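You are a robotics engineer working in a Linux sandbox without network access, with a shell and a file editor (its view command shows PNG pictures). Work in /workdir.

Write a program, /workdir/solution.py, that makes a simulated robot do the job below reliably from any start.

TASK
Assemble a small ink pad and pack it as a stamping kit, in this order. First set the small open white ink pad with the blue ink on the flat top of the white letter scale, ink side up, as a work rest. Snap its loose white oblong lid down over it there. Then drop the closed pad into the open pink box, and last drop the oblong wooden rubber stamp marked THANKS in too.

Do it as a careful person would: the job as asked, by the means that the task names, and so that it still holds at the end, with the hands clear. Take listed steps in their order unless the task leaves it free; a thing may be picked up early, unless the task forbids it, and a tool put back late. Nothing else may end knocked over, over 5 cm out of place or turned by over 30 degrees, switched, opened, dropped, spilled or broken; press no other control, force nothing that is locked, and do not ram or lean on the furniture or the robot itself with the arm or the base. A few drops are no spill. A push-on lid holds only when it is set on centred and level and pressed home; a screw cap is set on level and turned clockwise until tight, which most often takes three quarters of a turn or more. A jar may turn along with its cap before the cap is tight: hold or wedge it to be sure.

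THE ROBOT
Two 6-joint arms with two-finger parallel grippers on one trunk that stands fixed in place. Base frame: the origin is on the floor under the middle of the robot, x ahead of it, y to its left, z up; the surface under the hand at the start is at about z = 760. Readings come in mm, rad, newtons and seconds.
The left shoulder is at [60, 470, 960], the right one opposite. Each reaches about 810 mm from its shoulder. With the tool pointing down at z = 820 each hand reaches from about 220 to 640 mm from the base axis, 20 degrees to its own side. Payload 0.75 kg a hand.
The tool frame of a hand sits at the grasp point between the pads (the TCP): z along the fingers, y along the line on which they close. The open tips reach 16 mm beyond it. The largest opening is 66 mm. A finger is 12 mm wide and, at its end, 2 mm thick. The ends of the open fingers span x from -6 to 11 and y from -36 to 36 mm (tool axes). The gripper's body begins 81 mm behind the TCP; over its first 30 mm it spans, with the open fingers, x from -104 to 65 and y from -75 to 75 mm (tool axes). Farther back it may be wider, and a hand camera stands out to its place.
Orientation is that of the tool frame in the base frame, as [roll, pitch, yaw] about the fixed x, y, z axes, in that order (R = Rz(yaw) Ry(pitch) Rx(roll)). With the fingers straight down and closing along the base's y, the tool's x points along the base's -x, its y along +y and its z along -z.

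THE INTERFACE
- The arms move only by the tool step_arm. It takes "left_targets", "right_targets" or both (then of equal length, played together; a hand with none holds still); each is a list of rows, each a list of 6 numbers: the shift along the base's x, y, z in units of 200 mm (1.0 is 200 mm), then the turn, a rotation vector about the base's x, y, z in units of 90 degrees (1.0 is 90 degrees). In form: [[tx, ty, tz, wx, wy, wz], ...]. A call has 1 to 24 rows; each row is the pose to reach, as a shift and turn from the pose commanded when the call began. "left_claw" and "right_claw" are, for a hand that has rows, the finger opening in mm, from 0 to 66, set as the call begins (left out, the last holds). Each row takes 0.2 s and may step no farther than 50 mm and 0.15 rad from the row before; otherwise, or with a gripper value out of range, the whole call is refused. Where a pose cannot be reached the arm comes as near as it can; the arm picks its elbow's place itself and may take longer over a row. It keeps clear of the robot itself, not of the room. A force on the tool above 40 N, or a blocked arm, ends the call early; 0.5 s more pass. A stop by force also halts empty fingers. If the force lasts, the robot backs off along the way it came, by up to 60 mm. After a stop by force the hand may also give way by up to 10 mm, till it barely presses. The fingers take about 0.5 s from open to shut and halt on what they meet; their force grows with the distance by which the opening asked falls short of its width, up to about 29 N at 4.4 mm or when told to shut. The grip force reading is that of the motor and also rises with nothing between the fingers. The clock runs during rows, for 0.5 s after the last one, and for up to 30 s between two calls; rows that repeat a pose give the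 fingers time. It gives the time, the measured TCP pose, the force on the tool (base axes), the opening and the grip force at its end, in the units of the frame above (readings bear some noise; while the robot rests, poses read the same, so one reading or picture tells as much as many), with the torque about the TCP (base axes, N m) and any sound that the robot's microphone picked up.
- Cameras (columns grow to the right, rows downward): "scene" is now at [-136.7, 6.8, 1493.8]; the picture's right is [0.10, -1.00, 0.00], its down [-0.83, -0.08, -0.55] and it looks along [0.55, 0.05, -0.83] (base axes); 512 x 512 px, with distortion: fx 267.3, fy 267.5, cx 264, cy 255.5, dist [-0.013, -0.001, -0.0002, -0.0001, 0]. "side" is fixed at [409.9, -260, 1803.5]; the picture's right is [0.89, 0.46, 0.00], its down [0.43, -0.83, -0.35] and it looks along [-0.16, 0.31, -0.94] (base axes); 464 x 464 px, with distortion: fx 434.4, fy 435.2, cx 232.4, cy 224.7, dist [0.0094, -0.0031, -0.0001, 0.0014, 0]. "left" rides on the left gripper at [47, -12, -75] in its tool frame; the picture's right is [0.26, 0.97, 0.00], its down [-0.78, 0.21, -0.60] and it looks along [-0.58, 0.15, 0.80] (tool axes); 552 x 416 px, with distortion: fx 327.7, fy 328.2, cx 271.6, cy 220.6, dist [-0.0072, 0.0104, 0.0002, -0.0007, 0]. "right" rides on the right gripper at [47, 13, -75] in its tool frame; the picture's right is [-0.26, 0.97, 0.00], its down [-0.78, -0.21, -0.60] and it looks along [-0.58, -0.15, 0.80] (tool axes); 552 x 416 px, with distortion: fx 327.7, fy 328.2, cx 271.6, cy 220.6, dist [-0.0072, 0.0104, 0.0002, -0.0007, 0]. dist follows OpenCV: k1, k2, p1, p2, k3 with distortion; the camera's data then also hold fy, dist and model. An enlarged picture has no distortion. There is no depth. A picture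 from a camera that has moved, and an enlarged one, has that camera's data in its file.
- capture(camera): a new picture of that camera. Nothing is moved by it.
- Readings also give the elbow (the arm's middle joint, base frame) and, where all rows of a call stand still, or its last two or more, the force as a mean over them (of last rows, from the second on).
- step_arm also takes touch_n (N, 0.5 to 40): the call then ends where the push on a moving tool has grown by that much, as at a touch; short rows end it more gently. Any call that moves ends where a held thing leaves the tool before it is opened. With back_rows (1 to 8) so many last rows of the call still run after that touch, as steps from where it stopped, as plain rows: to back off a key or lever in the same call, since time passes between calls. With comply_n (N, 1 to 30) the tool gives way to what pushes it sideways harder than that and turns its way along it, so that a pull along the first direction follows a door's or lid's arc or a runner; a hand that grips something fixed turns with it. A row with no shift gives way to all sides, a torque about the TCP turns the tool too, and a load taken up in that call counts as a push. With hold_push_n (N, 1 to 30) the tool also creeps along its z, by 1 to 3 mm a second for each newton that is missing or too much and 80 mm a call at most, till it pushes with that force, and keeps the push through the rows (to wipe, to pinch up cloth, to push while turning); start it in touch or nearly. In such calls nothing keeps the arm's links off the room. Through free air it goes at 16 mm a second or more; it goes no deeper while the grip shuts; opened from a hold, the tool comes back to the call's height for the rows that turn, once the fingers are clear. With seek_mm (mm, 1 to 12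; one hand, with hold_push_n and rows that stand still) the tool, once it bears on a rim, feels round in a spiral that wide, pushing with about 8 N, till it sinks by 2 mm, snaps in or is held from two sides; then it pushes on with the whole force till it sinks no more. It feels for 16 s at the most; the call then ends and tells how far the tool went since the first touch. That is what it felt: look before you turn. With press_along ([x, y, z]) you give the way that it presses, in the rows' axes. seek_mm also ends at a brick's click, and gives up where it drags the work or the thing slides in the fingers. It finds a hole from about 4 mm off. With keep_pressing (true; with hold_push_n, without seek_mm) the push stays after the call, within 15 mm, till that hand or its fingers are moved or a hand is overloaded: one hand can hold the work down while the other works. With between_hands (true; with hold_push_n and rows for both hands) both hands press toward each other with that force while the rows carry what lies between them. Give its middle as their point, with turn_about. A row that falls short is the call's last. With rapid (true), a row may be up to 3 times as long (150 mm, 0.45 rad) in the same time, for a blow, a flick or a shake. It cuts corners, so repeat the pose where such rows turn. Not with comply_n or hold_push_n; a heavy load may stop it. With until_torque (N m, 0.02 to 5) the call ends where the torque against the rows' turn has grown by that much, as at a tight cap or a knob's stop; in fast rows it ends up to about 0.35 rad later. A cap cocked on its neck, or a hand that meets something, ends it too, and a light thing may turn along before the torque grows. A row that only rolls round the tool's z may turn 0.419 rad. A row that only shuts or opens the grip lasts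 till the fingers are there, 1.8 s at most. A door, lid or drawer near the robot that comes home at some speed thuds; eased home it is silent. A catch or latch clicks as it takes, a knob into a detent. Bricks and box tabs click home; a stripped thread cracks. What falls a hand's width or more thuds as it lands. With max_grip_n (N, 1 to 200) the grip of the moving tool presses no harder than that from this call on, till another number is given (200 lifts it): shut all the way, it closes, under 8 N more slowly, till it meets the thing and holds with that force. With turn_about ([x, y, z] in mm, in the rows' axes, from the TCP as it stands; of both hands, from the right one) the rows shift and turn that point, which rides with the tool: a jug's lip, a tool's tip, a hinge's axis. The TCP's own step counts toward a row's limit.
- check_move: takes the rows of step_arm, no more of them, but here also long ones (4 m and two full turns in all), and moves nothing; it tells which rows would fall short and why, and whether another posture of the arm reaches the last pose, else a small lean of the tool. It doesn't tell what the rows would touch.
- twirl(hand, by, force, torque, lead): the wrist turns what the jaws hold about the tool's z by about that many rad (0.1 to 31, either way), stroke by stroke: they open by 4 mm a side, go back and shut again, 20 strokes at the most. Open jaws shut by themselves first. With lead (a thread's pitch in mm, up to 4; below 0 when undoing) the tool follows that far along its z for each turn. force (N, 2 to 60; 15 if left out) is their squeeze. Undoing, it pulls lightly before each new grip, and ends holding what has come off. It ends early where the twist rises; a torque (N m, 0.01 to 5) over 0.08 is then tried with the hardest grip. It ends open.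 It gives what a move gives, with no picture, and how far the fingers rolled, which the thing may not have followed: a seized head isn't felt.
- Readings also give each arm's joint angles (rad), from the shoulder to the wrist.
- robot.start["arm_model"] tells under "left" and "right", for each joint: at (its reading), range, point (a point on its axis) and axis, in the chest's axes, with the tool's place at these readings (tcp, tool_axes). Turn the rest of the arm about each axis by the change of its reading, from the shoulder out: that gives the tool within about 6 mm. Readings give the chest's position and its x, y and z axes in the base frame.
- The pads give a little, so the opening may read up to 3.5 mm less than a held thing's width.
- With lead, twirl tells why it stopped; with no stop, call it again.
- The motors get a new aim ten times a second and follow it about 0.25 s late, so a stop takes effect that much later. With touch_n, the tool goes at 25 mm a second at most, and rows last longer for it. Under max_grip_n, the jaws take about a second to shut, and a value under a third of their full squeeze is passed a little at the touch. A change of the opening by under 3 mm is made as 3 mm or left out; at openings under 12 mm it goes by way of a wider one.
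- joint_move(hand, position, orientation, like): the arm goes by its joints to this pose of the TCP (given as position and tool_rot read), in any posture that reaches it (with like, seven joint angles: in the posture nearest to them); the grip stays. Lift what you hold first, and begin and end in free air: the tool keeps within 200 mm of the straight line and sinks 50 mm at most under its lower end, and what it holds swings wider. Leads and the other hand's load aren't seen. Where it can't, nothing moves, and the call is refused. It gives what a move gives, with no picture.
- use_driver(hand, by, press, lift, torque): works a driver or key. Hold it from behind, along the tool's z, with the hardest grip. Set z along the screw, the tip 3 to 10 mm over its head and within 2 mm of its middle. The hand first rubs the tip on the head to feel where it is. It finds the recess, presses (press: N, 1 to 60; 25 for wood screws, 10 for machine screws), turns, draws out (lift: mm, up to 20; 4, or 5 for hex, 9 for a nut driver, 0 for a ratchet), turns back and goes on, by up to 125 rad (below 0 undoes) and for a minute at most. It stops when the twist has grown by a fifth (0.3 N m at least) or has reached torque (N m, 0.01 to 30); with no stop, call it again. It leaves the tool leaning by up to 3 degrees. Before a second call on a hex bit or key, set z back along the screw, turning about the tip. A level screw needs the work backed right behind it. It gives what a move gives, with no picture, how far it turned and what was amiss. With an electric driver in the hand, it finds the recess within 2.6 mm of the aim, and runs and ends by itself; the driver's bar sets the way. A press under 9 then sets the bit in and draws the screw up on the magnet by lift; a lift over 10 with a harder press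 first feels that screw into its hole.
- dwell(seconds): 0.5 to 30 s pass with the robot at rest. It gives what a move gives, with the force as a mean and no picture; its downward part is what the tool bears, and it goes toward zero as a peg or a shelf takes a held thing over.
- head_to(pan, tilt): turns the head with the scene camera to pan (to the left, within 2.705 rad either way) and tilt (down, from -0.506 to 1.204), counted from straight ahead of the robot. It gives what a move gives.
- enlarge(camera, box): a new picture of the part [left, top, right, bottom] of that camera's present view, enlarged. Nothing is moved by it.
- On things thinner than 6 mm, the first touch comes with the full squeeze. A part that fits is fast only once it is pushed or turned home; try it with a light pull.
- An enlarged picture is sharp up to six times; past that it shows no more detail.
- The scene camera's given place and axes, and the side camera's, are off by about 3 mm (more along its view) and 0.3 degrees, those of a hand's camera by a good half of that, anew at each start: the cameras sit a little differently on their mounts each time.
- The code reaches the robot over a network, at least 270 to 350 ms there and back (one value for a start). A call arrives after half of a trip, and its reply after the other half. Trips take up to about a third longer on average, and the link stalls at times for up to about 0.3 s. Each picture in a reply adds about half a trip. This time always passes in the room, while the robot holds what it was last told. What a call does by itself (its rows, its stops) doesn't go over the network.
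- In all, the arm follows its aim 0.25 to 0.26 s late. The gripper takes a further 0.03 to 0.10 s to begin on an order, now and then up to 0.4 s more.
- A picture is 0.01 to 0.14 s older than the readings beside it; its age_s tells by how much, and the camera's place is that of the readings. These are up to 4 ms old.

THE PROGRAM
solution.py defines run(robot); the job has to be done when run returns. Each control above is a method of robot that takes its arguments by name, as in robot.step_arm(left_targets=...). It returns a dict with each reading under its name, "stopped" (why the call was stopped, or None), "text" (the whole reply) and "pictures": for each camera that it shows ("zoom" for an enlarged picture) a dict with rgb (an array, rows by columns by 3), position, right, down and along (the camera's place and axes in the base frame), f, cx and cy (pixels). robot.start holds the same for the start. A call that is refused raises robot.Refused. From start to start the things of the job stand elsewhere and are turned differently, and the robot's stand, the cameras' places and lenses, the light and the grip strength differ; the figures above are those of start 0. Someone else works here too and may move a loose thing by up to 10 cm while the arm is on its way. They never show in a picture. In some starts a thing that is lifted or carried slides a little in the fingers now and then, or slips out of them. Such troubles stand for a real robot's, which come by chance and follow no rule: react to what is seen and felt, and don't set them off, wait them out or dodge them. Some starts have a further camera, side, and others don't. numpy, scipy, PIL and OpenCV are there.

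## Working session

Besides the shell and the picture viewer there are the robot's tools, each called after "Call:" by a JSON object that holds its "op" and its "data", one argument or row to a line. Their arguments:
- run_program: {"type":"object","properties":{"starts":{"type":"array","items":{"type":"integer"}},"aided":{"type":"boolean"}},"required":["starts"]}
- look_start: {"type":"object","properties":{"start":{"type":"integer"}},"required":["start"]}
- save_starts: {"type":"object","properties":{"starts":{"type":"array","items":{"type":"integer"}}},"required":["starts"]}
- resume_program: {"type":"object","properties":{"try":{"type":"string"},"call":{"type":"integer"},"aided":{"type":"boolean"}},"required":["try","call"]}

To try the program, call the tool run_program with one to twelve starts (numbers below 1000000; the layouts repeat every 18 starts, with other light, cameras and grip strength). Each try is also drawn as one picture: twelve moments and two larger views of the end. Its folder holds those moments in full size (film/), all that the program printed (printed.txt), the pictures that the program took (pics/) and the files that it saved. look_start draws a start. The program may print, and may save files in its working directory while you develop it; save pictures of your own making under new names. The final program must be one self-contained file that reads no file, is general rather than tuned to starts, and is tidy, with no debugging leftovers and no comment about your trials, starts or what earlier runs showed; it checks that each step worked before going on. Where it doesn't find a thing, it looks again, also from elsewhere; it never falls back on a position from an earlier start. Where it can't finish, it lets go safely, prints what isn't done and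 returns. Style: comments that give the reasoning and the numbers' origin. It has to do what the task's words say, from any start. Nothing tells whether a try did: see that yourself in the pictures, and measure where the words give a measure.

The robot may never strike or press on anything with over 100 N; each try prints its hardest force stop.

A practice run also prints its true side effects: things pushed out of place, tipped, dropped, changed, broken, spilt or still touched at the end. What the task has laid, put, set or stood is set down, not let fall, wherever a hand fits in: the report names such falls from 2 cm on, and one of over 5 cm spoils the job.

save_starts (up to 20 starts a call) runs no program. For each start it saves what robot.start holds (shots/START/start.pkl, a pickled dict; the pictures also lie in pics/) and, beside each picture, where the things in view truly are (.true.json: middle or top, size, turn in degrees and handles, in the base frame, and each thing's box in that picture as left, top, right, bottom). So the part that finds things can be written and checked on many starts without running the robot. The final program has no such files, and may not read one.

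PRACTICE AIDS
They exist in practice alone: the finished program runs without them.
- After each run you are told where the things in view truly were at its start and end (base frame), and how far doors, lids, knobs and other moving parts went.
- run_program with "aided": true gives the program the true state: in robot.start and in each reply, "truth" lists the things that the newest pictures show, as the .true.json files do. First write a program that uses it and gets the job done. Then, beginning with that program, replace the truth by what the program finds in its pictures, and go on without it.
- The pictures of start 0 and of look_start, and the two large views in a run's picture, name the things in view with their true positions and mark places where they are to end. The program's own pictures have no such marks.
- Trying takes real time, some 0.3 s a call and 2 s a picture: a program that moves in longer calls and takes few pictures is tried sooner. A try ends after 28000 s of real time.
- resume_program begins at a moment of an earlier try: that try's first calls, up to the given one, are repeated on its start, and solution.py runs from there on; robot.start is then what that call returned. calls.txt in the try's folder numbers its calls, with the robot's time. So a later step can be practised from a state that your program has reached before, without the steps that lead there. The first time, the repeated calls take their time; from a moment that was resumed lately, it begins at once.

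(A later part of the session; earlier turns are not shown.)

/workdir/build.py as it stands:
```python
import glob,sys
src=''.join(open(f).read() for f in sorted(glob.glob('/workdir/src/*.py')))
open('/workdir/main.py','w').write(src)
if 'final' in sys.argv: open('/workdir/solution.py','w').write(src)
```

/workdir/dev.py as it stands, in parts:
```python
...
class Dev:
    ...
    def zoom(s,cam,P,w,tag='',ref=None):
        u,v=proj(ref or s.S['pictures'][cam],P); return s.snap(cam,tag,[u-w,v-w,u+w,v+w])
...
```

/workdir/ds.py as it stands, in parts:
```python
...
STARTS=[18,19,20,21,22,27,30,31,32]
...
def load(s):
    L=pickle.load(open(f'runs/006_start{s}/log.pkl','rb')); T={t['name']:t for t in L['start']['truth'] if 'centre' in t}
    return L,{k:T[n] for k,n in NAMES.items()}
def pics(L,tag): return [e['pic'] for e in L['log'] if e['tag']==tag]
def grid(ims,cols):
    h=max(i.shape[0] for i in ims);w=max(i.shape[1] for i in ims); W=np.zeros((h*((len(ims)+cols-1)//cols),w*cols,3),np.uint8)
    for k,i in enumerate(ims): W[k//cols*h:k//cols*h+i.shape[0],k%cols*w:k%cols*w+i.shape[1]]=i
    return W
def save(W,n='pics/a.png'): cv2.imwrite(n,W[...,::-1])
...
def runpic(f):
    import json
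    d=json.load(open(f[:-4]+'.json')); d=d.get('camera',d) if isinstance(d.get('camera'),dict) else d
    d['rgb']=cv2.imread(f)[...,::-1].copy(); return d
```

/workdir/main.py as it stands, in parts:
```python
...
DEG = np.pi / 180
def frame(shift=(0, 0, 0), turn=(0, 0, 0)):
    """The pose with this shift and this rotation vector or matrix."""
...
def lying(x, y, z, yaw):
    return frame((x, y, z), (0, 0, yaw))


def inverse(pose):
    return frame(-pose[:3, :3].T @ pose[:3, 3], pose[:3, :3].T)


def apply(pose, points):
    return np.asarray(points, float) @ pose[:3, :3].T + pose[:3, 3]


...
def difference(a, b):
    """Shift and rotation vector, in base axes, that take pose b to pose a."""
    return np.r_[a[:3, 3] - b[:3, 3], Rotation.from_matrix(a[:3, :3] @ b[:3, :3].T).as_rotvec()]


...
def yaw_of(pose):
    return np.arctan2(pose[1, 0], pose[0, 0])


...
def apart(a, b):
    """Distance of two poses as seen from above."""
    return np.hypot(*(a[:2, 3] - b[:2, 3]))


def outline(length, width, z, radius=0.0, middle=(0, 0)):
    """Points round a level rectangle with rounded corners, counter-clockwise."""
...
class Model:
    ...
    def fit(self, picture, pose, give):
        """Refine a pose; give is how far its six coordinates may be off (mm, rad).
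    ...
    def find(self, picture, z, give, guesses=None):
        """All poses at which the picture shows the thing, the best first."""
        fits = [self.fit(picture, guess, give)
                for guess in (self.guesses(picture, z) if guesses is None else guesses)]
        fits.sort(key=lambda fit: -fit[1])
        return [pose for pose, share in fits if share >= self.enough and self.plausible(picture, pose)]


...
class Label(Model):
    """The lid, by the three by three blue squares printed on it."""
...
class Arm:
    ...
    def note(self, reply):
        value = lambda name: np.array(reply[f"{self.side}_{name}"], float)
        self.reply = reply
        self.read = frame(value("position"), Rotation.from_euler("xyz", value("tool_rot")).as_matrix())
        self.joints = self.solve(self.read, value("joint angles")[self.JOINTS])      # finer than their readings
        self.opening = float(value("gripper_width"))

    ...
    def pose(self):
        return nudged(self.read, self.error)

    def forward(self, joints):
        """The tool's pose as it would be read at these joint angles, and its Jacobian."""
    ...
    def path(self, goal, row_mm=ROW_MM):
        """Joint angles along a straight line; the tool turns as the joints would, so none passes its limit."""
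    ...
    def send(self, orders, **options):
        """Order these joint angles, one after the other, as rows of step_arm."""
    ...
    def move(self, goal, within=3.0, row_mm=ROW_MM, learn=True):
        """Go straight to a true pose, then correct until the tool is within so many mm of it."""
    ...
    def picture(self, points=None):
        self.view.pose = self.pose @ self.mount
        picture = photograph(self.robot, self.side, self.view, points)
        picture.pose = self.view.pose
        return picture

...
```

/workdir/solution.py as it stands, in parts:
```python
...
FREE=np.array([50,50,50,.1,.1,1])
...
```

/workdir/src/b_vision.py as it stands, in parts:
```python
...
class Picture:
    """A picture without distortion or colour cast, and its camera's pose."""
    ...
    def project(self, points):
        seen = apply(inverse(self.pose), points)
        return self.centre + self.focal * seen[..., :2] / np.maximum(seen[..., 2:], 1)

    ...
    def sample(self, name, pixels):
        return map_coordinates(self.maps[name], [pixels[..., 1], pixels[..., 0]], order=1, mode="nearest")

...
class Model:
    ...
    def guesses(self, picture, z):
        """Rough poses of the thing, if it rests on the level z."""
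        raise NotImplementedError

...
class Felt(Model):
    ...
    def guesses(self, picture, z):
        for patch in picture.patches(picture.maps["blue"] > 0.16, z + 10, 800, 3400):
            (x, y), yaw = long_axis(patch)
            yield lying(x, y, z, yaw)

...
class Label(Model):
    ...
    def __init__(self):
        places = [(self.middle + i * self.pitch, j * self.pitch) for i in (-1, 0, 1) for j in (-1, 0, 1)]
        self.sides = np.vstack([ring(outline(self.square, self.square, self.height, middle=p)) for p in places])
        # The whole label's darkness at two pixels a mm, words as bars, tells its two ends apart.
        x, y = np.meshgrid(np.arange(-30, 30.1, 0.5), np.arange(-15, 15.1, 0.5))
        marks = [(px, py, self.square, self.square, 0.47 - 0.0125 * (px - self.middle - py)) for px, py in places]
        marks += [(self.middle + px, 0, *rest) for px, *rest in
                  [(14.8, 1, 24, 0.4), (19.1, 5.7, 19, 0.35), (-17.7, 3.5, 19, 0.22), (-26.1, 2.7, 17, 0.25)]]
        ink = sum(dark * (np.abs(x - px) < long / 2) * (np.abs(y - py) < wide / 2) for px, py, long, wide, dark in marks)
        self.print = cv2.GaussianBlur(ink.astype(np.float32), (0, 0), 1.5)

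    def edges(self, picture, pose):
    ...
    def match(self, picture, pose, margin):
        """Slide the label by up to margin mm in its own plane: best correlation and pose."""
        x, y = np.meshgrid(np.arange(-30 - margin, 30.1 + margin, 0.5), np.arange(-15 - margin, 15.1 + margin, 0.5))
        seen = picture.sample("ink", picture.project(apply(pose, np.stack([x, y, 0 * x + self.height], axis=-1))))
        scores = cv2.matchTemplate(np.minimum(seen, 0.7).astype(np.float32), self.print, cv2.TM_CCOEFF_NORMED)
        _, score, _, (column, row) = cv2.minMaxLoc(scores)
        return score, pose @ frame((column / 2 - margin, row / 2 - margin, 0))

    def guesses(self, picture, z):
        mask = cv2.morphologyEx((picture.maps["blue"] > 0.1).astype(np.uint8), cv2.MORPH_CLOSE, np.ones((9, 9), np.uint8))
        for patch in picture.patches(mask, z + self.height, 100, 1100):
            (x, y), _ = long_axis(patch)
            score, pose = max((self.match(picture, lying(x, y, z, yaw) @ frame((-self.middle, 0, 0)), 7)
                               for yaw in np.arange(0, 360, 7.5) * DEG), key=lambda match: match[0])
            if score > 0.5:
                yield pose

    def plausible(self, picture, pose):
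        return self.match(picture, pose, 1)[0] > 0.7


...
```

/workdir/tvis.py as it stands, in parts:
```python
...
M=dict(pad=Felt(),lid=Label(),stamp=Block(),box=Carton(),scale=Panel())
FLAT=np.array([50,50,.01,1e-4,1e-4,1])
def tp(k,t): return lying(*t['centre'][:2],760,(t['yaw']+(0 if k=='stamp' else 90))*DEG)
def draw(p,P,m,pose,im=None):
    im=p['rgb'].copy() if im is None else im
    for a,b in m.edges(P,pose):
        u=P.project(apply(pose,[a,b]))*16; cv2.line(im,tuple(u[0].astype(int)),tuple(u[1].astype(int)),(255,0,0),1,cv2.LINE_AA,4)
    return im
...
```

Call:
{"op": "run_program", "data": {
  "starts": [18],
  "aided": true
}}

```text
start 18: the program crashed; ended at 72 s after 46 calls; force stops 0; side effects: none; picture: runs/010_start18/film.png
truly, at the start (base frame, mm): blue dye ink pad middle [345.0, 450.0, 767.0], turned -101.0 degrees; letter scale pan top [388.0, 170.0, 778.0], turned -90.0 degrees; gift box top [378.0, -95.0, 764.0], turned -136.0 degrees; wooden stamp middle [376.0, -282.0, 772.0], turned 102.0 degrees; gift box middle [378.0, -95.0, 808.0], turned -136.0 degrees; letter scale middle [370.0, 170.0, 769.0], turned -90.0 degrees; letter scale tare button middle [284.0, 115.0, 779.0], slid to -0.0 (shut 0.0, open 2.0); blue dye pad lid middle [460.0, 40.0, 766.0], turned -90.0 degrees; leaf folder flap middle [657.0, 239.0, 769.0], turned to -0.0 degrees (shut 0.0, open 178.0); pink dye pad lid middle [589.0, -207.0, 778.0], turned -66.0 degrees; leaf embossing folder middle [657.0, 239.0, 767.0], turned -59.0 degrees; pink dye ink pad middle [589.0, -207.0, 773.0], turned -66.0 degrees; orange card flap middle [635.0, -75.0, 768.0], turned to -0.0 degrees (shut 0.0, open 178.0)
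truly, at the end (base frame, mm): blue dye ink pad middle [388.0, 165.0, 785.0], turned -130.0 degrees; letter scale pan top [388.0, 170.0, 778.0], turned -90.0 degrees; gift box top [378.0, -95.0, 764.0], turned -136.0 degrees; wooden stamp middle [376.0, -282.0, 772.0], turned 102.0 degrees; blue dye pad lid middle [460.0, 40.0, 766.0], turned -90.0 degrees; gift box middle [378.0, -95.0, 808.0], turned -136.0 degrees; letter scale middle [370.0, 170.0, 769.0], turned -90.0 degrees; letter scale tare button middle [284.0, 115.0, 779.0], slid to -0.0 (shut 0.0, open 2.0); orange card flap middle [635.0, -75.0, 768.0], turned to -0.0 degrees (shut 0.0, open 178.0); dragonfly greeting card front middle [696.0, 49.0, 771.0], turned to -0.0 degrees (shut 0.0, open 178.0); dragonfly greeting card middle [696.0, 49.0, 769.0], turned -85.0 degrees; glass craft mat middle [695.0, -3.0, 763.0], turned -90.0 degrees; orange greeting card middle [677.0, -88.0, 767.0], turned -111.0 degrees; pink dye pad lid middle [589.0, -207.0, 778.0], turned -66.0 degrees; leaf folder flap middle [657.0, 239.0, 769.0], turned to -0.0 degrees (shut 0.0, open 178.0); leaf embossing folder middle [657.0, 239.0, 767.0], turned -59.0 degrees
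truly, parts that move: letter scale tare button slides from 0 (shut) to 2 (open) mm: -0 at the start, -0 to -0 on the way, -0 at the end; leaf folder flap turns from 0 (shut) to 178 (open) degrees: -0 at the start, -0 to -0 on the way, -0 at the end; orange card flap turns from 0 (shut) to 178 (open) degrees: -0 at the start, -0 to -0 on the way, -0 at the end; peach card blank front turns from 0 (shut) to 178 (open) degrees: 2.4 at the start, 2.4 to 2.4 on the way, 2.4 at the end; top paper chest drawer slides from 0 (shut) to 495 (open) mm: 0 at the start, 0 to 0 on the way, 0 at the end; second paper chest drawer slides from 0 (shut) to 495 (open) mm: 0 at the start, 0 to 0 on the way, 0 at the end; flower folder flap turns from 0 (shut) to 178 (open) degrees: -0 at the start, -0 to -0 on the way, -0 at the end; dragonfly greeting card front turns from 0 (shut) to 178 (open) degrees: -0 at the start, -0 to -0 on the way, -0 at the end
-0.15]
 [-0.01  0.01 -1.   16.53]
 [ 0.    0.    0.    1.  ]] {'name': 'blue dye ink pad', 'centre': [345.0, 448.0, 813.0], 'size': [39.0, 67.0, 13.0], 'yaw': -102.0, 'tilt': 0, 'foot_top_z': [806.0, 820.0]}
  move 1 [-0.19  0.49 -1.16] [-0.19  0.34 -0.14] [-8.2, 9.6, 0.5]
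INHAND [ 0.03 -0.   -0.05] [-0.05  0.04  0.02]
{'name': 'blue dye ink pad', 'centre': [388.0, 166.0, 809.0], 'size': [39.0, 67.0, 13.0], 'yaw': -130.0, 'tilt': 2, 'foot_top_z': [801.0, 817.0]}
  move 1 [-0.41  1.39 -0.01] [0.15 0.25 0.24] [1.9, -2.3, 5.2]
  move 1 [-0.31  1.09 -0.61] [0.24 0.17 0.13] [0.9, 1.0, 4.1]
  move 1 [ 0.29 -0.71  0.39] [-0.23 -0.11 -0.15] [-1.2, 0.4, 4.2]
  move 1 [ 0.59 -1.21  0.99] [-0.34 -0.32 -0.26] [2.7, -2.1, 5.3]
  move 1 [ 0.19 -1.01  2.19] [-0.22 -0.19 -0.26] [4.7, -3.2, 7.2]
INHAND [-0.02 -0.   -0.  ] [-0.01 -0.12 -0.03]
{'name': 'blue dye ink pad', 'centre': [388.0, 165.0, 785.0], 'size': [39.0, 67.0, 13.0], 'yaw': -130.0, 'tilt': 1, 'foot_top_z': [778.0, 792.0]}
  move 1 [ 0.2 -0.3 -0.8] [ 0.28  0.14 -0.01] [0.0, 0.9, -8.8]
look [389.49 169.7  778.  ] -42.01 err [-0.63  3.91 -0.25] [-2.84  0.41  0.06]
{'name': 'blue dye ink pad', 'centre': [388.0, 165.0, 785.0], 'size': [39.0, 67.0, 13.0], 'yaw': -130.0, 'tilt': 0, 'foot_top_z': [778.0, 791.0]}
  move 1 [-0.62  1.15 -0.75] [ 0.1   0.03 -0.05] [-15.0, 17.4, -1.1]
  move 2 [-0.42 -0.35 -0.55] [0.16 0.01 0.04] [1.5, -0.6, 4.5]
REP [ 0.12 -0.43  0.4 ] [-0.13 -0.13  0.02]
  move 1 [ 0.78 -2.35  0.95] [-0.27 -0.3  -0.16] [-0.9, 1.0, -9.2]
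  move 1 [-0.32  0.61 -0.73] [0.16 0.3  0.08] [-14.9, 20.8, -0.2]
look [461.74  42.46 760.  ] -0.58 err [ 0.41  3.25 -2.13] [-2.39  1.12  0.08]
  move 2 [ 0.47  0.08 -0.51] [ 0.02 -0.34 -0.2 ] [2.9, -5.0, 4.8]
Traceback (most recent call last):
  File "solution.py", line 52, in run
    mv(tool(apply(lid,(0,0,20)),yaw,12*DEG),within=1.5); lid=look(Label(),lid,760); yaw=(yaw_of(lid)+np.pi/2)%np.pi-np.pi/2
                                                             ~~~~^^^^^^^^^^^^^^^^^
  File "solution.py", line 19, in look
    P=a.picture(apply(pose,outline(110,70,8))); f=m.find(P,z,FREE,[pose]) or m.find(P,z,FREE); p=f[0]
                                                                                                 ~^^^
IndexError: list index out of range
```

```bash
cd /workdir && sed -n 14,40p runs/010_start18/printed.txt | cut -c1-300
```

```text
grip 37.8 32.8
  move 1 [-0.9 -0.8  0.2] [ 0.21 -0.12 -0.17] [-0.1, 0.8, -10.9]
[[-1.   -0.    0.01  2.36]
 [-0.    1.    0.01 -0.15]
 [-0.01  0.01 -1.   16.53]
 [ 0.    0.    0.    1.  ]] {'name': 'blue dye ink pad', 'centre': [345.0, 448.0, 813.0], 'size': [39.0, 67.0, 13.0], 'yaw': -102.0, 'tilt': 0, 'foot_top_z': [806.0, 820.0]}
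  move 1 [-0.19  0.49 -1.16] [-0.19  0.34 -0.14] [-8.2, 9.6, 0.5]
INHAND [ 0.03 -0.   -0.05] [-0.05  0.04  0.02]
{'name': 'blue dye ink pad', 'centre': [388.0, 166.0, 809.0], 'size': [39.0, 67.0, 13.0], 'yaw': -130.0, 'tilt': 2, 'foot_top_z': [801.0, 817.0]}
  move 1 [-0.41  1.39 -0.01] [0.15 0.25 0.24] [1.9, -2.3, 5.2]
  move 1 [-0.31  1.09 -0.61] [0.24 0.17 0.13] [0.9, 1.0, 4.1]
  move 1 [ 0.29 -0.71  0.39] [-0.23 -0.11 -0.15] [-1.2, 0.4, 4.2]
  move 1 [ 0.59 -1.21  0.99] [-0.34 -0.32 -0.26] [2.7, -2.1, 5.3]
  move 1 [ 0.19 -1.01  2.19] [-0.22 -0.19 -0.26] [4.7, -3.2, 7.2]
INHAND [-0.02 -0.   -0.  ] [-0.01 -0.12 -0.03]
{'name': 'blue dye ink pad', 'centre': [388.0, 165.0, 785.0], 'size': [39.0, 67.0, 13.0], 'yaw': -130.0, 'tilt': 1, 'foot_top_z': [778.0, 792.0]}
  move 1 [ 0.2 -0.3 -0.8] [ 0.28  0.14 -0.01] [0.0, 0.9, -8.8]
look [389.49 169.7  778.  ] -42.01 err [-0.63  3.91 -0.25] [-2.84  0.41  0.06]
{'name': 'blue dye ink pad', 'centre': [388.0, 165.0, 785.0], 'size': [39.0, 67.0, 13.0], 'yaw': -130.0, 'tilt': 0, 'foot_top_z': [778.0, 791.0]}
  move 1 [-0.62  1.15 -0.75] [ 0.1   0.03 -0.05] [-15.0, 17.4, -1.1]
  move 2 [-0.42 -0.35 -0.55] [0.16 0.01 0.04] [1.5, -0.6, 4.5]
REP [ 0.12 -0.43  0.4 ] [-0.13 -0.13  0.02]
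  move 1 [ 0.78 -2.35  0.95] [-0.27 -0.3  -0.16] [-0.9, 1.0, -9.2]
  move 1 [-0.32  0.61 -0.73] [0.16 0.3  0.08] [-14.9, 20.8, -0.2]
look [461.74  42.46 760.  ] -0.58 err [ 0.41  3.25 -2.13] [-2.39  1.12  0.08]
  move 2 [ 0.47  0.08 -0.51] [ 0.02 -0.34 -0.2 ] [2.9, -5.0, 4.8]
Traceback (most recent call last):
```

```bash
cd /workdir && ls runs/010_start18/pics/*zoom.png | tail -2; cat > t1.py <<'E'
from tvis import *
import glob
ims=[]
for fn in sorted(glob.glob('runs/010_start18/pics/*zoom.png'))[-2:]:
  p=runpic(fn); P=Picture(p); m=M['lid']; FREE=np.array([50,50,50,.1,.1,1])
  for g in list(m.guesses(P,760)):
    f,s=m.fit(P,g,FREE); print(g[:3,3],f[:3,3],s,m.match(P,f,1)[0]); ims.append(draw(p,P,m,f))
  ims.append(np.dstack([np.clip(P.maps['ink']*255+60,0,255).astype(np.uint8)]*3))
save(grid(ims,2))
E
python3 t1.py
```

```text
runs/010_start18/pics/053_zoom.png
runs/010_start18/pics/057_zoom.png
[462.6  44.2 760. ] [462.2  44.6 760.7] 1.0 0.9045200943946838
[460.5  41.6 760. ] [460.7  42.1 759.8] 1.0 0.6623679399490356
```

View /workdir/pics/a.png

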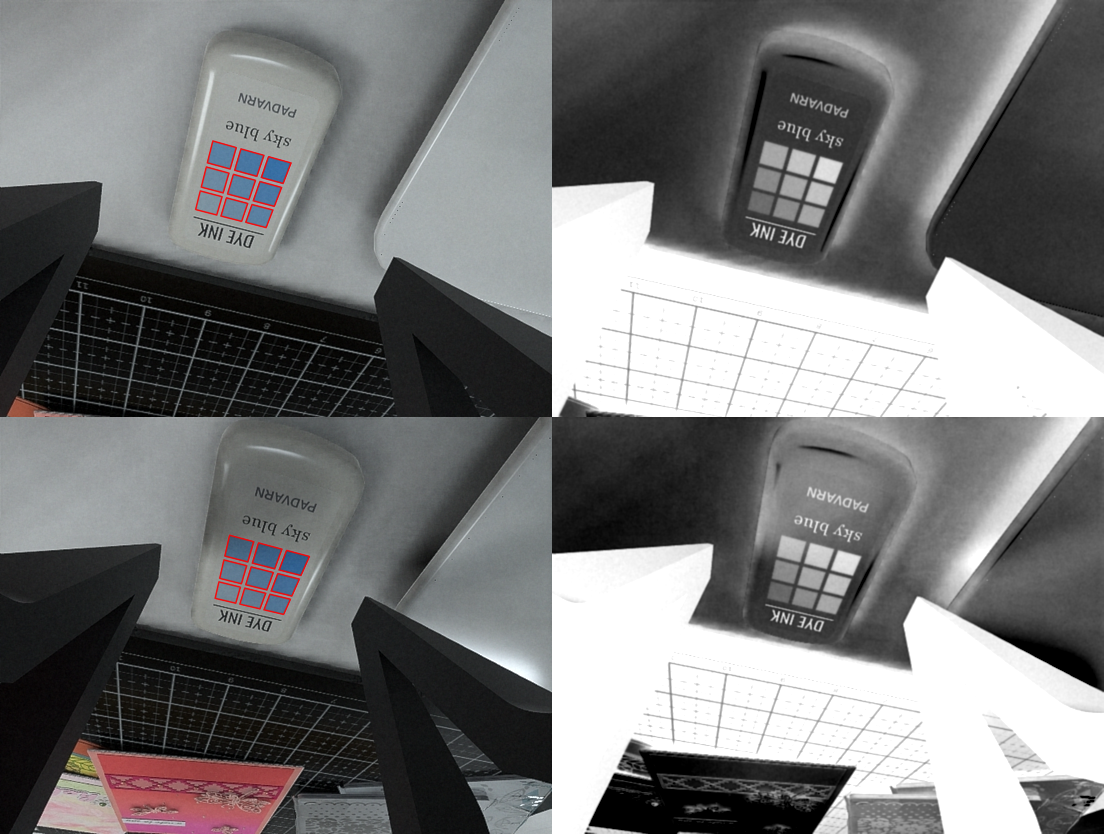

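```bash
cd /workdir && python3 - <<'E'
s=open('src/b_vision.py').read()
s=s.replace("""        self.print = cv2.GaussianBlur(ink.astype(np.float32), (0, 0), 1.5)
""","""        self.print = self.unshaded(cv2.GaussianBlur(ink, (0, 0), 1.2))

    @staticmethod
    def unshaded(ink):
        return (ink - cv2.GaussianBlur(ink, (0, 0), 10)).astype(np.float32)
""")
s=s.replace("cv2.matchTemplate(np.minimum(seen, 0.7).astype(np.float32), self.print","cv2.matchTemplate(self.unshaded(np.minimum(seen, 0.8)), self.print")
s=s.replace("if score > 0.5:","if score > 0.4:").replace("return self.match(picture, pose, 1)[0] > 0.7","""squares = picture.project(apply(pose, self.sides.reshape(9, 8, 3).mean(axis=1)))
        return np.mean(picture.sample("blue", squares)) > 0.06 and self.match(picture, pose, 1)[0] > 0.55""")
open('src/b_vision.py','w').write(s)
E
python3 build.py; export OMP_NUM_THREADS=1; python3 t1.py; cat > t4.py <<'E'
from tvis import *
m=M['lid']
for s in STARTS:
    L,T=load(s); out=[]
    for tag in('tile','lid','hlid','zlid','box2'):
      for p in pics(L,tag):
        P=Picture(p)
        for g in m.guesses(P,760):
            f,sh=m.fit(P,g,FLAT if tag[0] not in 'hz' else np.array([50,50,50,.1,.1,1]))
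            sq=np.mean(P.sample("blue",P.project(apply(f,m.sides.reshape(9,8,3).mean(axis=1)))))
            if sh>.5: out.append(f"{tag}{'' if apart(f,tp('lid',T['lid']))<15 else '!!'} {sh:.2f} {m.match(P,f,1)[0]:.2f}/{m.match(P,f@frame((8,0,0),(0,0,np.pi)),1)[0]:.2f} b{sq:.2f} {yaw_of(f)/DEG:.0f}")
    print(s,' | '.join(out))
E
python3 t4.py
```

```text
[462.6  44.2 760. ] [462.2  44.6 760.7] 1.0 0.8618640899658203
[460.5  41.6 760. ] [460.7  42.1 759.8] 1.0 0.8653280735015869
18 tile 0.78 0.92/0.50 b0.22 0 | lid 0.95 0.94/0.53 b0.25 -0 | hlid 1.00 0.94/0.56 b0.25 -1 | zlid 1.00 0.88/0.55 b0.26 -1 | box2 0.96 0.94/0.55 b0.25 -0
19 tile 0.77 0.92/0.50 b0.21 0 | lid 0.90 0.93/0.53 b0.23 -0 | hlid 1.00 0.94/0.56 b0.24 3 | zlid 1.00 0.88/0.55 b0.25 3 | box2 0.69 0.73/0.45 b0.24 -0
20 tile 0.76 0.92/0.50 b0.21 -0 | lid 0.97 0.94/0.55 b0.24 -0 | hlid 0.94 0.94/0.56 b0.25 -4 | zlid 1.00 0.91/0.58 b0.26 -4 | box2 0.82 0.76/0.44 b0.24 -0
21 tile 0.75 0.92/0.51 b0.21 1 | lid 1.00 0.93/0.53 b0.24 0 | hlid 1.00 0.94/0.56 b0.25 2 | zlid 1.00 0.88/0.55 b0.25 2 | box2 0.78 0.74/0.43 b0.24 0
22 tile 0.74 0.92/0.48 b0.21 1 | lid 1.00 0.94/0.55 b0.24 0 | hlid!! 1.00 0.94/0.56 b0.24 -3 | zlid!! 1.00 0.88/0.55 b0.25 -4
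27 tile 0.75 0.92/0.49 b0.21 -0 | lid 0.95 0.94/0.53 b0.24 0 | hlid 1.00 0.95/0.56 b0.24 -1 | zlid 1.00 0.89/0.55 b0.24 -2 | box2 0.94 0.94/0.52 b0.23 0
30 tile 0.75 0.93/0.50 b0.22 -0 | lid 0.94 0.93/0.53 b0.24 -0 | hlid 1.00 0.95/0.56 b0.24 -0 | zlid 1.00 0.89/0.56 b0.25 -0 | box2 0.83 0.77/0.43 b0.25 -0
31 tile 0.81 0.91/0.47 b0.21 0 | lid 1.00 0.94/0.56 b0.24 0 | hlid 0.99 0.94/0.55 b0.24 0 | zlid 1.00 0.84/0.51 b0.25 0 | box2 1.00 0.93/0.55 b0.24 0
32 tile 0.78 0.85/0.44 b0.21 0 | lid 0.87 0.86/0.49 b0.24 1 | hlid 0.84 0.93/0.56 b0.24 -1 | zlid 1.00 0.92/0.59 b0.24 -1
```

Call:
{"op": "run_program", "data": {
  "starts": [18],
  "aided": true
}}

```text
start 18: the program ran to its end; ended at 96 s after 62 calls; force stops 0; side effects: dye blue/cap is still touched; picture: runs/011_start18/film.png
truly, at the start (base frame, mm): blue dye ink pad middle [345.0, 450.0, 767.0], turned -101.0 degrees; letter scale pan top [388.0, 170.0, 778.0], turned -90.0 degrees; gift box top [378.0, -95.0, 764.0], turned -136.0 degrees; wooden stamp middle [376.0, -282.0, 772.0], turned 102.0 degrees; gift box middle [378.0, -95.0, 808.0], turned -136.0 degrees; letter scale middle [370.0, 170.0, 769.0], turned -90.0 degrees; letter scale tare button middle [284.0, 115.0, 779.0], slid to -0.0 (shut 0.0, open 2.0); blue dye pad lid middle [460.0, 40.0, 766.0], turned -90.0 degrees; leaf folder flap middle [657.0, 239.0, 769.0], turned to -0.0 degrees (shut 0.0, open 178.0); pink dye pad lid middle [589.0, -207.0, 778.0], turned -66.0 degrees; leaf embossing folder middle [657.0, 239.0, 767.0], turned -59.0 degrees; pink dye ink pad middle [589.0, -207.0, 773.0], turned -66.0 degrees; orange card flap middle [635.0, -75.0, 768.0], turned to -0.0 degrees (shut 0.0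, open 178.0)
truly, at the end (base frame, mm): blue dye ink pad middle [390.0, 165.0, 785.0], turned -130.0 degrees; letter scale pan top [388.0, 170.0, 778.0], turned -90.0 degrees; gift box top [378.0, -95.0, 764.0], turned -136.0 degrees; wooden stamp middle [376.0, -282.0, 772.0], turned 102.0 degrees; blue dye pad lid middle [392.0, 167.0, 802.0], turned -130.0 degrees; letter scale middle [370.0, 170.0, 769.0], turned -90.0 degrees; letter scale tare button middle [284.0, 115.0, 779.0], slid to -0.0 (shut 0.0, open 2.0); gift box middle [378.0, -95.0, 808.0], turned -136.0 degrees; leaf folder flap middle [657.0, 239.0, 769.0], turned to -0.0 degrees (shut 0.0, open 178.0); leaf embossing folder middle [657.0, 239.0, 767.0], turned -59.0 degrees; flower folder flap middle [689.0, 204.0, 774.0], turned to -0.0 degrees (shut 0.0, open 178.0); flower embossing folder middle [689.0, 204.0, 772.0], turned -68.0 degrees; leaf folder sleeve middle [684.0, 255.0, 768.0], turned -59.0 degrees; dragonfly greeting card front middle [696.0, 49.0, 771.0], turned to -0.0 degrees (shut 0.0, open 178.0); dragonfly greeting card middle [696.0, 49.0, 769.0], turned -85.0 degrees; orange card flap middle [635.0, -75.0, 768.0], turned to -0.0 degrees (shut 0.0, open 178.0)
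truly, parts that move: letter scale tare button slides from 0 (shut) to 2 (open) mm: -0 at the start, -0 to -0 on the way, -0 at the end; leaf folder flap turns from 0 (shut) to 178 (open) degrees: -0 at the start, -0 to -0 on the way, -0 at the end; orange card flap turns from 0 (shut) to 178 (open) degrees: -0 at the start, -0 to -0 on the way, -0 at the end; peach card blank front turns from 0 (shut) to 178 (open) degrees: 2.4 at the start, 2.4 to 2.4 on the way, 2.4 at the end; top paper chest drawer slides from 0 (shut) to 495 (open) mm: 0 at the start, 0 to 0 on the way, 0 at the end; second paper chest drawer slides from 0 (shut) to 495 (open) mm: 0 at the start, 0 to 0 on the way, 0 at the end; flower folder flap turns from 0 (shut) to 178 (open) degrees: -0 at the start, -0 to -0 on the way, -0 at the end; dragonfly greeting card front turns from 0 (shut) to 178 (open) degrees: -0 at the start, -0 to -0 on the way, -0 at the end
'centre': [345.0, 450.0, 812.0], 'size': [39.0, 67.0, 13.0], 'yaw': -102.0, 'tilt': 0, 'foot_top_z': [806.0, 819.0]}
  move 1 [-1.31 -0.88 -1.62] [ 0.05  0.12 -0.4 ] [-10.7, 10.4, 1.1]
INHAND [ 0.01  0.   -0.02] [-0.06 -0.01 -0.02]
{'name': 'blue dye ink pad', 'centre': [387.0, 165.0, 808.0], 'size': [39.0, 67.0, 13.0], 'yaw': -131.0, 'tilt': 2, 'foot_top_z': [800.0, 816.0]}
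  move 1 [-0.44 -0.29  0.4 ] [-0.08 -0.08  0.31] [2.9, -2.2, 5.0]
  move 1 [-1.04  1.01 -0.6 ] [ 0.11  0.28 -0.15] [-2.7, 0.7, 4.5]
  move 1 [ 0.36  1.41 -0.1 ] [0.16 0.   0.02] [-9.0, 7.8, 4.0]
  move 1 [0.16 0.31 0.8 ] [ 0.08 -0.07  0.31] [-6.4, 5.9, 4.8]
  move 1 [ 1.36 -1.19  2.5 ] [-0.27 -0.3   0.03] [-4.5, 4.6, 6.1]
INHAND [ 0.01  0.   -0.03] [-0.    0.06  0.01]
{'name': 'blue dye ink pad', 'centre': [390.0, 165.0, 785.0], 'size': [39.0, 67.0, 13.0], 'yaw': -130.0, 'tilt': 1, 'foot_top_z': [778.0, 793.0]}
  move 1 [-0.8  0.2 -0.8] [0.15 0.17 0.11] [0.4, 0.5, -8.9]
look [390.69 169.06 778.  ] -41.8 err [-0.73  3.45 -0.22] [-2.66  0.28  0.05]
{'name': 'blue dye ink pad', 'centre': [390.0, 165.0, 785.0], 'size': [39.0, 67.0, 13.0], 'yaw': -130.0, 'tilt': 0, 'foot_top_z': [778.0, 791.0]}
  move 1 [-0.43  0.03 -0.62] [ 0.22 -0.1   0.17] [-15.4, 16.6, -0.8]
  move 4 [-0.13  0.23 -1.22] [-0.03  0.06 -0.3 ] [7.8, -8.0, -6.7]
REP [ 0.36 -0.36  0.14] [ 0.01 -0.16 -0.04]
  move 1 [-0.43 -0.67  0.08] [-0.12  0.15  0.04] [-0.8, 1.2, -8.5]
  move 1 [-1.13 -0.05  1.41] [-0.22  0.18 -0.04] [-9.4, 13.7, 2.1]
look [461.83  42.49 760.  ] -0.67 err [ 0.63  3.02 -2.07] [-2.38  1.19  0.07]
  move 4 [ 1.6  -0.77  1.65] [-0.47 -0.3   0.01] [-6.4, 5.7, 4.8]
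look [461.15  42.13 760.  ] -0.85 err [ 0.57  2.99 -1.78] [-2.33  1.1   0.07]
  move 1 [-1.17  1.56 -1.56] [0.09 0.17 0.16] [3.9, -3.7, 5.4]
  move 1 [-0.77  0.36 -3.36] [0.37 0.33 0.04] [-14.9, 19.0, 2.5]
grip 37.8 33.2
  move 1 [-1.1  0.9 -1.9] [ 0.16  0.04 -0.31] [3.2, -3.0, -8.0]
[[-0.98  0.   -0.2   2.86]
 [ 0.    1.    0.   -0.16]
 [ 0.2   0.   -0.98 16.78]
 [ 0.    0.    0.    1.  ]] {'name': 'blue dye pad lid', 'centre': [459.0, 41.0, 820.0], 'size': [39.0, 68.0, 12.0], 'yaw': -91.0, 'tilt': 0, 'foot_top_z': [814.0, 826.0]}
  move 2 [ 1.08 -1.07  1.18] [-0.1  -0.12  0.03] [9.9, -11.0, -4.6]
INHAND [ 0.01 -0.   -0.01] [-0.01 -0.03 -0.01]
  move 2 [0.76 0.53 0.29] [ 0.17 -0.01  0.05] [-8.9, 10.6, 2.2]
{'name': 'blue dye pad lid', 'centre': [392.0, 167.0, 802.0], 'size': [39.0, 68.0, 12.0], 'yaw': -130.0, 'tilt': 0, 'foot_top_z': [796.0, 809.0]}
```

```bash
cd /workdir && tail -3 runs/011_start18/calls.txt; cat > t1.py <<'E'
from main import *
import pickle
np.set_printoptions(linewidth=200,suppress=True,precision=2)
S=pickle.load(open('runs/011_start18/state.pkl','rb'))
class R: start=S['start']
a=Arm(R,'left'); X=[];Y=[]
for o,q,F,Tq,mf,w in S['LOG']:
    p,J=a.forward(q); tau=J[:3].T@np.array(F)/1000+J[3:].T@np.array(Tq); X.append((q-o)*1000);Y.append(tau)
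    if len(X)%2: print(round(np.hypot(*(p[:2,3]-a.shoulder[:2]))),round(p[2,3]),X[-1].round(1),tau,w)
X=np.array(X);Y=np.array(Y)
for j in range(6):
    k=np.polyfit(X[:,j]/1000,Y[:,j],1); print(j,k,np.std(Y[:,j]-np.polyval(k,X[:,j]/1000)))
print(S['trail']*1000)
E
python3 t1.py
```

```text
60 94.4 s step_arm
61 95.7 s step_arm
62 96.0 s capture
275 846 [ 1.8  1.2 -0.1 -0.9  0.4  6.9] [ 0.01 -1.57 -1.66  0.12  0.12  0.07] [0 1 1 1 0 0]
291 785 [-5.4  1.6 -3.   7.   6.3 -9. ] [-0.38 -1.67 -1.3  -0.1   0.13  0.03] [1 1 1 0 0 1]
288 778 [-1.7  2.3  8.8 -4.   6.1 -3.2] [-0.38  0.57  3.77  0.04  2.15  0.07] [1 1 0 0 0 1]
290 776 [ 3.7 -5.1 -0.6 -4.7  5.5  6. ] [ 0.46 -3.26 -1.19  0.24  0.67 -0.04] [0 1 1 1 0 0]
288 777 [-1.2 30.  -0.7  4.2  2.1 -6.3] [ 0.29  1.57 -1.16  0.11 -1.49  0.03] [0 0 1 1 1 0]
288 823 [ 0.9 26.8 10.6 -2.6 -2.4  6.2] [ 0.31  2.68  2.36  0.12 -0.12 -0.04] [0 0 0 1 1 0]
450 804 [ 2.1  4.4  2.7 -1.3  0.1 -6.4] [-0.19 -2.36 -2.07  0.01 -0.22  0.02] [0 1 1 1 0 1]
450 797 [-0.8  4.2 12.5  6.4  3.3 -7.8] [ 0.15  0.54  3.97  0.13  2.82 -0.02] [0 1 0 0 0 1]
452 796 [-3.   0.8  7.9  0.3  2.3 -0.7] [-0.14 -1.34  1.37 -0.2   1.7  -0.01] [1 1 0 1 0 0]
451 818 [-2.2 41.4 11.   0.7 -1.6  1.5] [-0.27  3.54  1.68 -0.08 -0.56 -0.01] [1 0 0 1 1 0]
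455 816 [ -1.5  40.4  -1.6   2.4   5.3 -11.3] [ 0.8   0.21 -4.51  0.07 -2.9  -0.09] [0 0 1 1 0 1]
454 813 [-2.5  8.  -1.5 -3.1  3.2  6.1] [-0.24 -1.25  0.13 -0.17  0.72 -0.01] [1 1 1 1 0 0]
454 854 [-2.6 41.6 10.4  2.4 -3.3  0.3] [-0.11  3.54  2.22 -0.08 -0.23 -0.02] [1 0 0 1 1 0]
589 799 [ 3.8  9.8  6.7  2.5 13.   3. ] [-0.65  2.12  5.68  0.35  4.7   0.09] [0 1 0 0 0 0]
588 799 [ 2.1 50.8 -2.5  0.8  0.5  4.4] [ 0.59  1.32 -2.02  0.03 -2.78 -0.  ] [0 0 1 1 1 0]
587 785 [-3.1  3.   9.   1.6 -2.3 -2.2] [-0.3  -3.64 -2.77 -0.34 -0.68  0.01] [1 1 1 1 0 1]
588 779 [-1.4 13.7  1.9  0.7  4.1 -0.2] [-0.46 -2.64 -2.04 -0.29 -0.58 -0.  ] [1 1 0 0 0 0]
452 831 [ 4.3 41.3 -2.6 -7.7  5.3  9.3] [ 0.75  0.13 -4.41  0.06 -2.48 -0.02] [0 0 1 1 0 0]
448 813 [-1.   3.9  1.3  3.9  5.  -5.2] [ 0.27 -2.62 -2.27  0.   -0.33 -0.01] [0 1 1 0 0 1]
0 [106.37   0.03] 0.43584901980592944
1 [62.47 -1.07] 1.6261485754430425
2 [391.57  -1.57] 2.0878269516414028
3 [-5.12  0.02] 0.15463645623027086
4 [14.26  0.34] 2.159629608581802
5 [0.77 0.01] 0.04368069231755232
[[-1.54  0.43  2.06 -0.57  3.35  6.27]
 [-1.33 -0.98 -0.95 -4.33 -1.12 -1.45]]
```

```bash
cd /workdir && cp solution.py exp1.py && cat > rs.py <<'E'
from main import *
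import pickle
np.set_printoptions(linewidth=200,suppress=True,precision=1)
FREE=np.array([50,50,50,.1,.1,1])
class Res:
    def __init__(s,robot,f='/workdir/runs/011_start18/state.pkl'):
        S=pickle.load(open(f,'rb'))
        class R: start=S['start']
        a=Arm(R,'left'); a.robot=robot; s.robot=robot
        for k in('order','error','trail','way','mount'): setattr(a,k,S[k])
        a.note(robot.dwell(seconds=.5)); s.a=a; s.grip=S['grip']; s.pad=S['pad']; s.out=open('log.txt','w')
    def p(s,*x): print(*x,file=s.out,flush=True)
    def truth(s):
        o=s.robot.capture(camera='left'); T={t['name']:t for t in o['truth'] if 'centre' in t}
        if 'blue dye ink pad' not in T: T.update({t['name']:t for t in s.robot.capture(camera='scene')['truth'] if 'centre' in t})
        return ' '.join(f"{n[-3:]} {np.array(T[n]['centre']).astype(int)} y{T[n]['yaw']:.0f} t{T[n]['tilt']} {T[n]['foot_top_z']}" for n in('blue dye ink pad','blue dye pad lid') if n in T)
    def rel(s):
        r=inverse(s.pad)@s.a.pose@s.grip; return np.r_[r[:3,3],Rotation.from_matrix(r[:3,:3]).as_rotvec()/DEG]
    def goal(s,x,y,z,yaw=0): return s.pad@lying(x,y,z,yaw*DEG)@inverse(s.grip)
    def snd(s):
        return [l for l in s.a.reply['text'].split('\n') if 'sound' in l.lower() or 'click' in l.lower()]
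    def inhand(s):
        f=Label().find(s.a.picture(apply(s.a.pose,outline(100,70,6))),0,FREE,[s.a.pose@s.grip])
        if not f: return None
        g=inverse(s.a.pose)@f[0]; d=difference(g,s.grip); s.grip=g; return np.r_[d[:3],d[3:]/DEG]
E
cat > solution.py <<'E'
import sys; sys.path.insert(0,'/workdir')
from rs import *
def run(robot):
    r=Res(robot); a=r.a; r.p(a.reply['text'][:1500])
    for x,y in ((0,-2.5),(0,0),(0,2),(0,-5),(3,-2.5),(-3,-2.5)):
        a.move(r.goal(x,y,18),within=1); r.p('at',x,y,r.rel(),r.truth())
        for z in (14,12,10,8,6,4,2):
            a.move(r.goal(x,y,z),learn=False); r.p('  ',z,r.rel(),a.reply['left_wrist_force'],r.snd())
            if r.rel()[2]-z>3: break
        r.p('  ',r.truth(),r.inhand())
        a.move(r.goal(x,y,22),within=9)
E
```

```text
(no output)
```

Call:
{"op": "resume_program", "data": {
  "try": "011_start18",
  "call": 62,
  "aided": true
}}

```text
start 18: the program ran to its end; ended at 171 s after 68 calls; force stops 0; side effects: dye blue/cap is still touched; picture: runs/012_start18/film.png
truly, at the start (base frame, mm): blue dye ink pad middle [345.0, 450.0, 767.0], turned -101.0 degrees; letter scale pan top [388.0, 170.0, 778.0], turned -90.0 degrees; gift box top [378.0, -95.0, 764.0], turned -136.0 degrees; wooden stamp middle [376.0, -282.0, 772.0], turned 102.0 degrees; gift box middle [378.0, -95.0, 808.0], turned -136.0 degrees; letter scale middle [370.0, 170.0, 769.0], turned -90.0 degrees; letter scale tare button middle [284.0, 115.0, 779.0], slid to -0.0 (shut 0.0, open 2.0); blue dye pad lid middle [460.0, 40.0, 766.0], turned -90.0 degrees; leaf folder flap middle [657.0, 239.0, 769.0], turned to -0.0 degrees (shut 0.0, open 178.0); pink dye pad lid middle [589.0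, -207.0, 778.0], turned -66.0 degrees; leaf embossing folder middle [657.0, 239.0, 767.0], turned -59.0 degrees; pink dye ink pad middle [589.0, -207.0, 773.0], turned -66.0 degrees; orange card flap middle [635.0, -75.0, 768.0], turned to -0.0 degrees (shut 0.0, open 178.0)
truly, at the end (base frame, mm): blue dye ink pad middle [389.0, 170.0, 785.0], turned -130.0 degrees; letter scale pan top [388.0, 170.0, 778.0], turned -90.0 degrees; gift box top [378.0, -95.0, 764.0], turned -136.0 degrees; wooden stamp middle [376.0, -282.0, 772.0], turned 102.0 degrees; blue dye pad lid middle [388.0, 166.0, 806.0], turned -130.0 degrees; letter scale middle [370.0, 170.0, 769.0], turned -90.0 degrees; letter scale tare button middle [284.0, 115.0, 779.0], slid to -0.0 (shut 0.0, open 2.0); gift box middle [378.0, -95.0, 808.0], turned -136.0 degrees; leaf folder flap middle [657.0, 239.0, 769.0], turned to -0.0 degrees (shut 0.0, open 178.0); leaf embossing folder middle [657.0, 239.0, 767.0], turned -59.0 degrees; flower folder flap middle [689.0, 204.0, 774.0], turned to -0.0 degrees (shut 0.0, open 178.0); flower embossing folder middle [689.0, 204.0, 772.0], turned -68.0 degrees; dragonfly greeting card front middle [696.0, 49.0, 771.0], turned to -0.0 degrees (shut 0.0, open 178.0); dragonfly greeting card middle [696.0, 49.0, 769.0], turned -85.0 degrees; leaf folder sleeve middle [684.0, 255.0, 768.0], turned -59.0 degrees; orange card flap middle [635.0, -75.0, 768.0], turned to -0.0 degrees (shut 0.0, open 178.0)
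truly, parts that move: letter scale tare button slides from 0 (shut) to 2 (open) mm: -0 at the start, -0 to -0 on the way, -0 at the end; leaf folder flap turns from 0 (shut) to 178 (open) degrees: -0 at the start, -0 to -0 on the way, -0 at the end; orange card flap turns from 0 (shut) to 178 (open) degrees: -0 at the start, -0 to -0 on the way, -0 at the end; peach card blank front turns from 0 (shut) to 178 (open) degrees: 2.4 at the start, 2.4 to 2.4 on the way, 2.4 at the end; top paper chest drawer slides from 0 (shut) to 495 (open) mm: 0 at the start, 0 to 0 on the way, 0 at the end; second paper chest drawer slides from 0 (shut) to 495 (open) mm: 0 at the start, 0 to 0 on the way, 0 at the end; flower folder flap turns from 0 (shut) to 178 (open) degrees: -0 at the start, -0 to -0 on the way, -0 at the end; dragonfly greeting card front turns from 0 (shut) to 178 (open) degrees: -0 at the start, -0 to -0 on the way, -0 at the end
```

```bash
cd /workdir && cat $(ls -d runs/* | tail -1)/log.txt
```

```text
time: 97.6
left_position: [391.9, 166.2, 813.7]
left_tool_rot: [3.096, 0.174, 2.404]
left_wrist_force: [-7.8, 7.6, 1.5]
left_mean force: [-8.49, 8.68, 1.68]
left_wrist_torque: [-0.31, -0.2, -0.03]
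left_gripper_width: 37.8
left_finger_force: 33.0
left_joint angles: [0.763, 0.457, 0.0, 1.812, -0.077, 0.702, 0.084]
left_elbow: [194.0, 341.9, 1203.0]
right_position: [282.9, -420.4, 1042.8]
right_tool_rot: [-3.14, -0.012, -3.142]
right_wrist_force: [0.6, 0.6, -0.3]
right_mean force: [0.77, 0.21, -0.08]
right_wrist_torque: [0.07, -0.01, -0.03]
right_gripper_width: 66.0
right_finger_force: 0.1
right_joint angles: [0.218, -0.422, 0.0, 2.044, 0.0, 1.532, 0.218]
right_elbow: [-7.0, -484.9, 1258.1]
chest position: [-0.0, 0.1, 960.0]
chest axes: [[1.0, 0.0, 0.0], [0.0, 1.0, 0.0], [0.0, 0.0, 1.0]]
head pan, tilt: [0.183, 0.862]
at 0 -2.5 [-0.  -3.4 17.6 -0.2 -0.2  0.3] pad [390 165 785] y-130 t0 [778.0, 791.0] lid [389 164 802] y-129 t0 [796.0, 808.0]
   14 [ 0.6 -2.7 14.8  0.3 -0.2 -0.5] [-7.6, 6.3, 3.5] []
   12 [ 0.8 -2.8 13.   0.1 -0.3 -0.3] [-6.0, 5.3, 3.8] []
   10 [ 1.7 -2.6 11.   0.1 -0.4 -0.2] [-4.3, 3.2, 4.4] []
   8 [ 1.3 -2.4  8.3  0.1 -0.2  0.1] [1.6, -0.5, 4.4] []
   6 [ 0.5 -1.7  7.4  0.1 -0.2 -0.6] [0.9, -1.1, 6.5] []
   4 [ 1.5 -2.   7.1 -0.1 -0.5 -0.3] [2.2, -1.2, 9.2] []
   pad [391 164 784] y-130 t0 [778.0, 791.0] lid [392 164 791] y-130 t0 [785.0, 797.0] [-0.  0. -0. -0. -0. -0.]
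at 0 0 [-0.1  0.3 18.1  0.2 -0.1 -0.5] pad [389 166 785] y-130 t0 [778.0, 791.0] lid [392 167 801] y-130 t0 [795.0, 807.0]
   14 [-0.7  0.3 13.1 -0.2  0.1  0.1] [-2.9, 2.2, 3.9] []
   12 [ 1.9  0.5 13.  -0.1  0.   0.1] [-6.3, 7.5, 2.8] []
   10 [-0.   0.   9.2 -0.1  0.2 -0.1] [-5.2, 5.9, 2.4] []
   8 [ 0.  -0.4  8.1  0.   0.1 -0.1] [1.7, -1.6, 5.2] []
   6 [ 0.5 -0.5  7.6  0.  -0.  -0.1] [1.3, -3.0, 6.7] []
   4 [ 1.9 -0.5  7.2  0.  -0.5 -0.1] [0.8, -1.5, 9.3] []
   pad [392 165 784] y-130 t0 [778.0, 791.0] lid [393 165 791] y-130 t0 [785.0, 797.0] [-0. -0. -0.  0. -0. -0.]
at 0 2 [-1.1  1.5 17.2 -0.1  0.3  0.3] pad [391 167 785] y-130 t0 [778.0, 791.0] lid [392 168 802] y-129 t1 [795.0, 808.0]
   14 [ 0.   1.7 15.2  0.4 -0.2 -0.3] [1.9, -1.8, 5.5] []
   12 [-1.   0.9 12.4  0.2  0.1 -0.2] [-0.8, 0.4, 5.0] []
   10 [-0.8  1.2 10.1  0.   0.1 -0.1] [-7.4, 6.5, 4.8] []
   8 [-0.2  1.6  9.   0.   0.1 -0.1] [-6.0, 4.7, 4.9] []
   6 [ 0.2  1.1  7.3 -0.2  0.  -0. ] [-1.2, -0.2, 6.2] []
   4 [ 0.1  2.5  7.2  0.2  0.1 -0. ] [-0.4, 0.2, 7.9] []
   pad [391 167 785] y-130 t0 [778.0, 791.0] lid [394 168 791] y-130 t1 [785.0, 798.0] [-0.   0.   0.1 -0.  -0.  -0. ]
at 0 -5 [-0.  -5.7 17.8 -0.1 -0.1  0.1] pad [391 168 785] y-130 t0 [778.0, 791.0] lid [388 162 802] y-130 t0 [796.0, 808.0]
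   14 [-0.6 -4.7 13.4  0.3  0.2 -0.4] [0.9, -0.7, 5.2] []
   12 [ 0.3 -5.9 12.7 -0.1 -0.1 -0. ] [0.7, 0.2, 5.8] []
   10 [ 0.6 -4.4 12.7  0.3 -0.2 -0.2] [-0.2, 0.4, 8.2] []
   8 [ 2.1 -4.8 12.4  0.1 -0.6 -0.1] [1.6, -2.5, 9.4] []
   pad [393 167 784] y-131 t0 [778.0, 791.0] lid [390 162 797] y-130 t0 [790.0, 803.0] [ 0.  -0.  -0.1  0.1  0.   0. ]
at 3 -2.5 [ 3.4 -1.7 17.6  0.4 -0.  -0.7] pad [391 168 785] y-131 t0 [778.0, 791.0] lid [393 163 802] y-130 t1 [796.0, 808.0]
   14 [ 4.3 -2.7 15.  -0.  -0.3 -0.1] [2.0, -2.7, 5.9] []
   12 [ 4.6 -2.8 12.9 -0.  -0.3  0. ] [2.3, -2.6, 5.8] []
   10 [ 4.9 -2.8 12.4 -0.1 -0.4 -0. ] [2.7, -2.9, 9.7] []
   8 [ 5.3 -2.8 12.4 -0.1 -0.7  0. ] [-0.3, -1.5, 9.9] []
   pad [392 168 784] y-131 t0 [778.0, 791.0] lid [394 161 797] y-130 t0 [791.0, 803.0] [ 0.   0.   0.  -0.1  0.2 -0. ]
at -3 -2.5 [-3.1 -2.6 18.5 -0.3 -0.1  0.1] pad [390 170 785] y-130 t0 [778.0, 791.0] lid [387 166 803] y-130 t0 [797.0, 809.0]
   14 [-3.5 -3.1 13.2  0.3  0.1  0.2] [-3.7, 4.5, 3.4] []
   12 [-3.5 -3.1 12.8  0.3  0.1  0.2] [-0.6, 0.3, 6.3] []
   10 [-2.7 -2.9 12.4  0.1 -0.1  0.1] [-2.7, 0.9, 8.9] []
   8 [-1.7 -2.8 12.3  0.1 -0.4 -0. ] [-2.9, 1.5, 10.1] []
   pad [391 169 784] y-131 t0 [778.0, 791.0] lid [389 165 796] y-130 t0 [790.0, 803.0] [ 0. -0. -0.  0.  0. -0.]
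```

```bash
cd /workdir && cat > solution.py <<'E'
import sys; sys.path.insert(0,'/workdir')
from rs import *
def run(robot):
    r=Res(robot); a=r.a; x,y=-0.6,-2.7
    a.move(r.goal(x,y,18),within=1); r.p('at',x,y,r.rel(),r.truth())
    for z in (14,11,9,7,5):
        a.move(r.goal(x,y,z),learn=False); r.p('  ',z,r.rel(),a.reply['left_wrist_force'],r.snd())
    r.p('  ',r.truth())
    K=np.array([43,265,227,10,37,10.4]); o=a.order; q0=a.joints
    p,J=a.forward(a.joints); lever=(apply(a.pose@r.grip,(0,0,6))-a.pose[:3,3])/1000
    F=np.array([0,0,-1.]); tau=J[:3].T@F/1000+J[3:].T@np.cross(lever,F); r.p(tau*100)
    for f in (4,8,12,16,20,24,28):
        try: a.send([o+tau*f/K]*3)
        except Setback as e: r.p(e); break
        r.p('F',f,r.rel(),(a.joints-q0)*1000,a.reply['left_mean force'],a.reply['left_wrist_torque'],r.snd(),a.opening)
    r.p('  ',r.truth(),r.inhand())
    a.send([o]*3); r.p(r.rel())
    a.move(r.goal(x,y,30),learn=False); r.p('  ',r.truth(),r.inhand())
E
```

```text
(no output)
```

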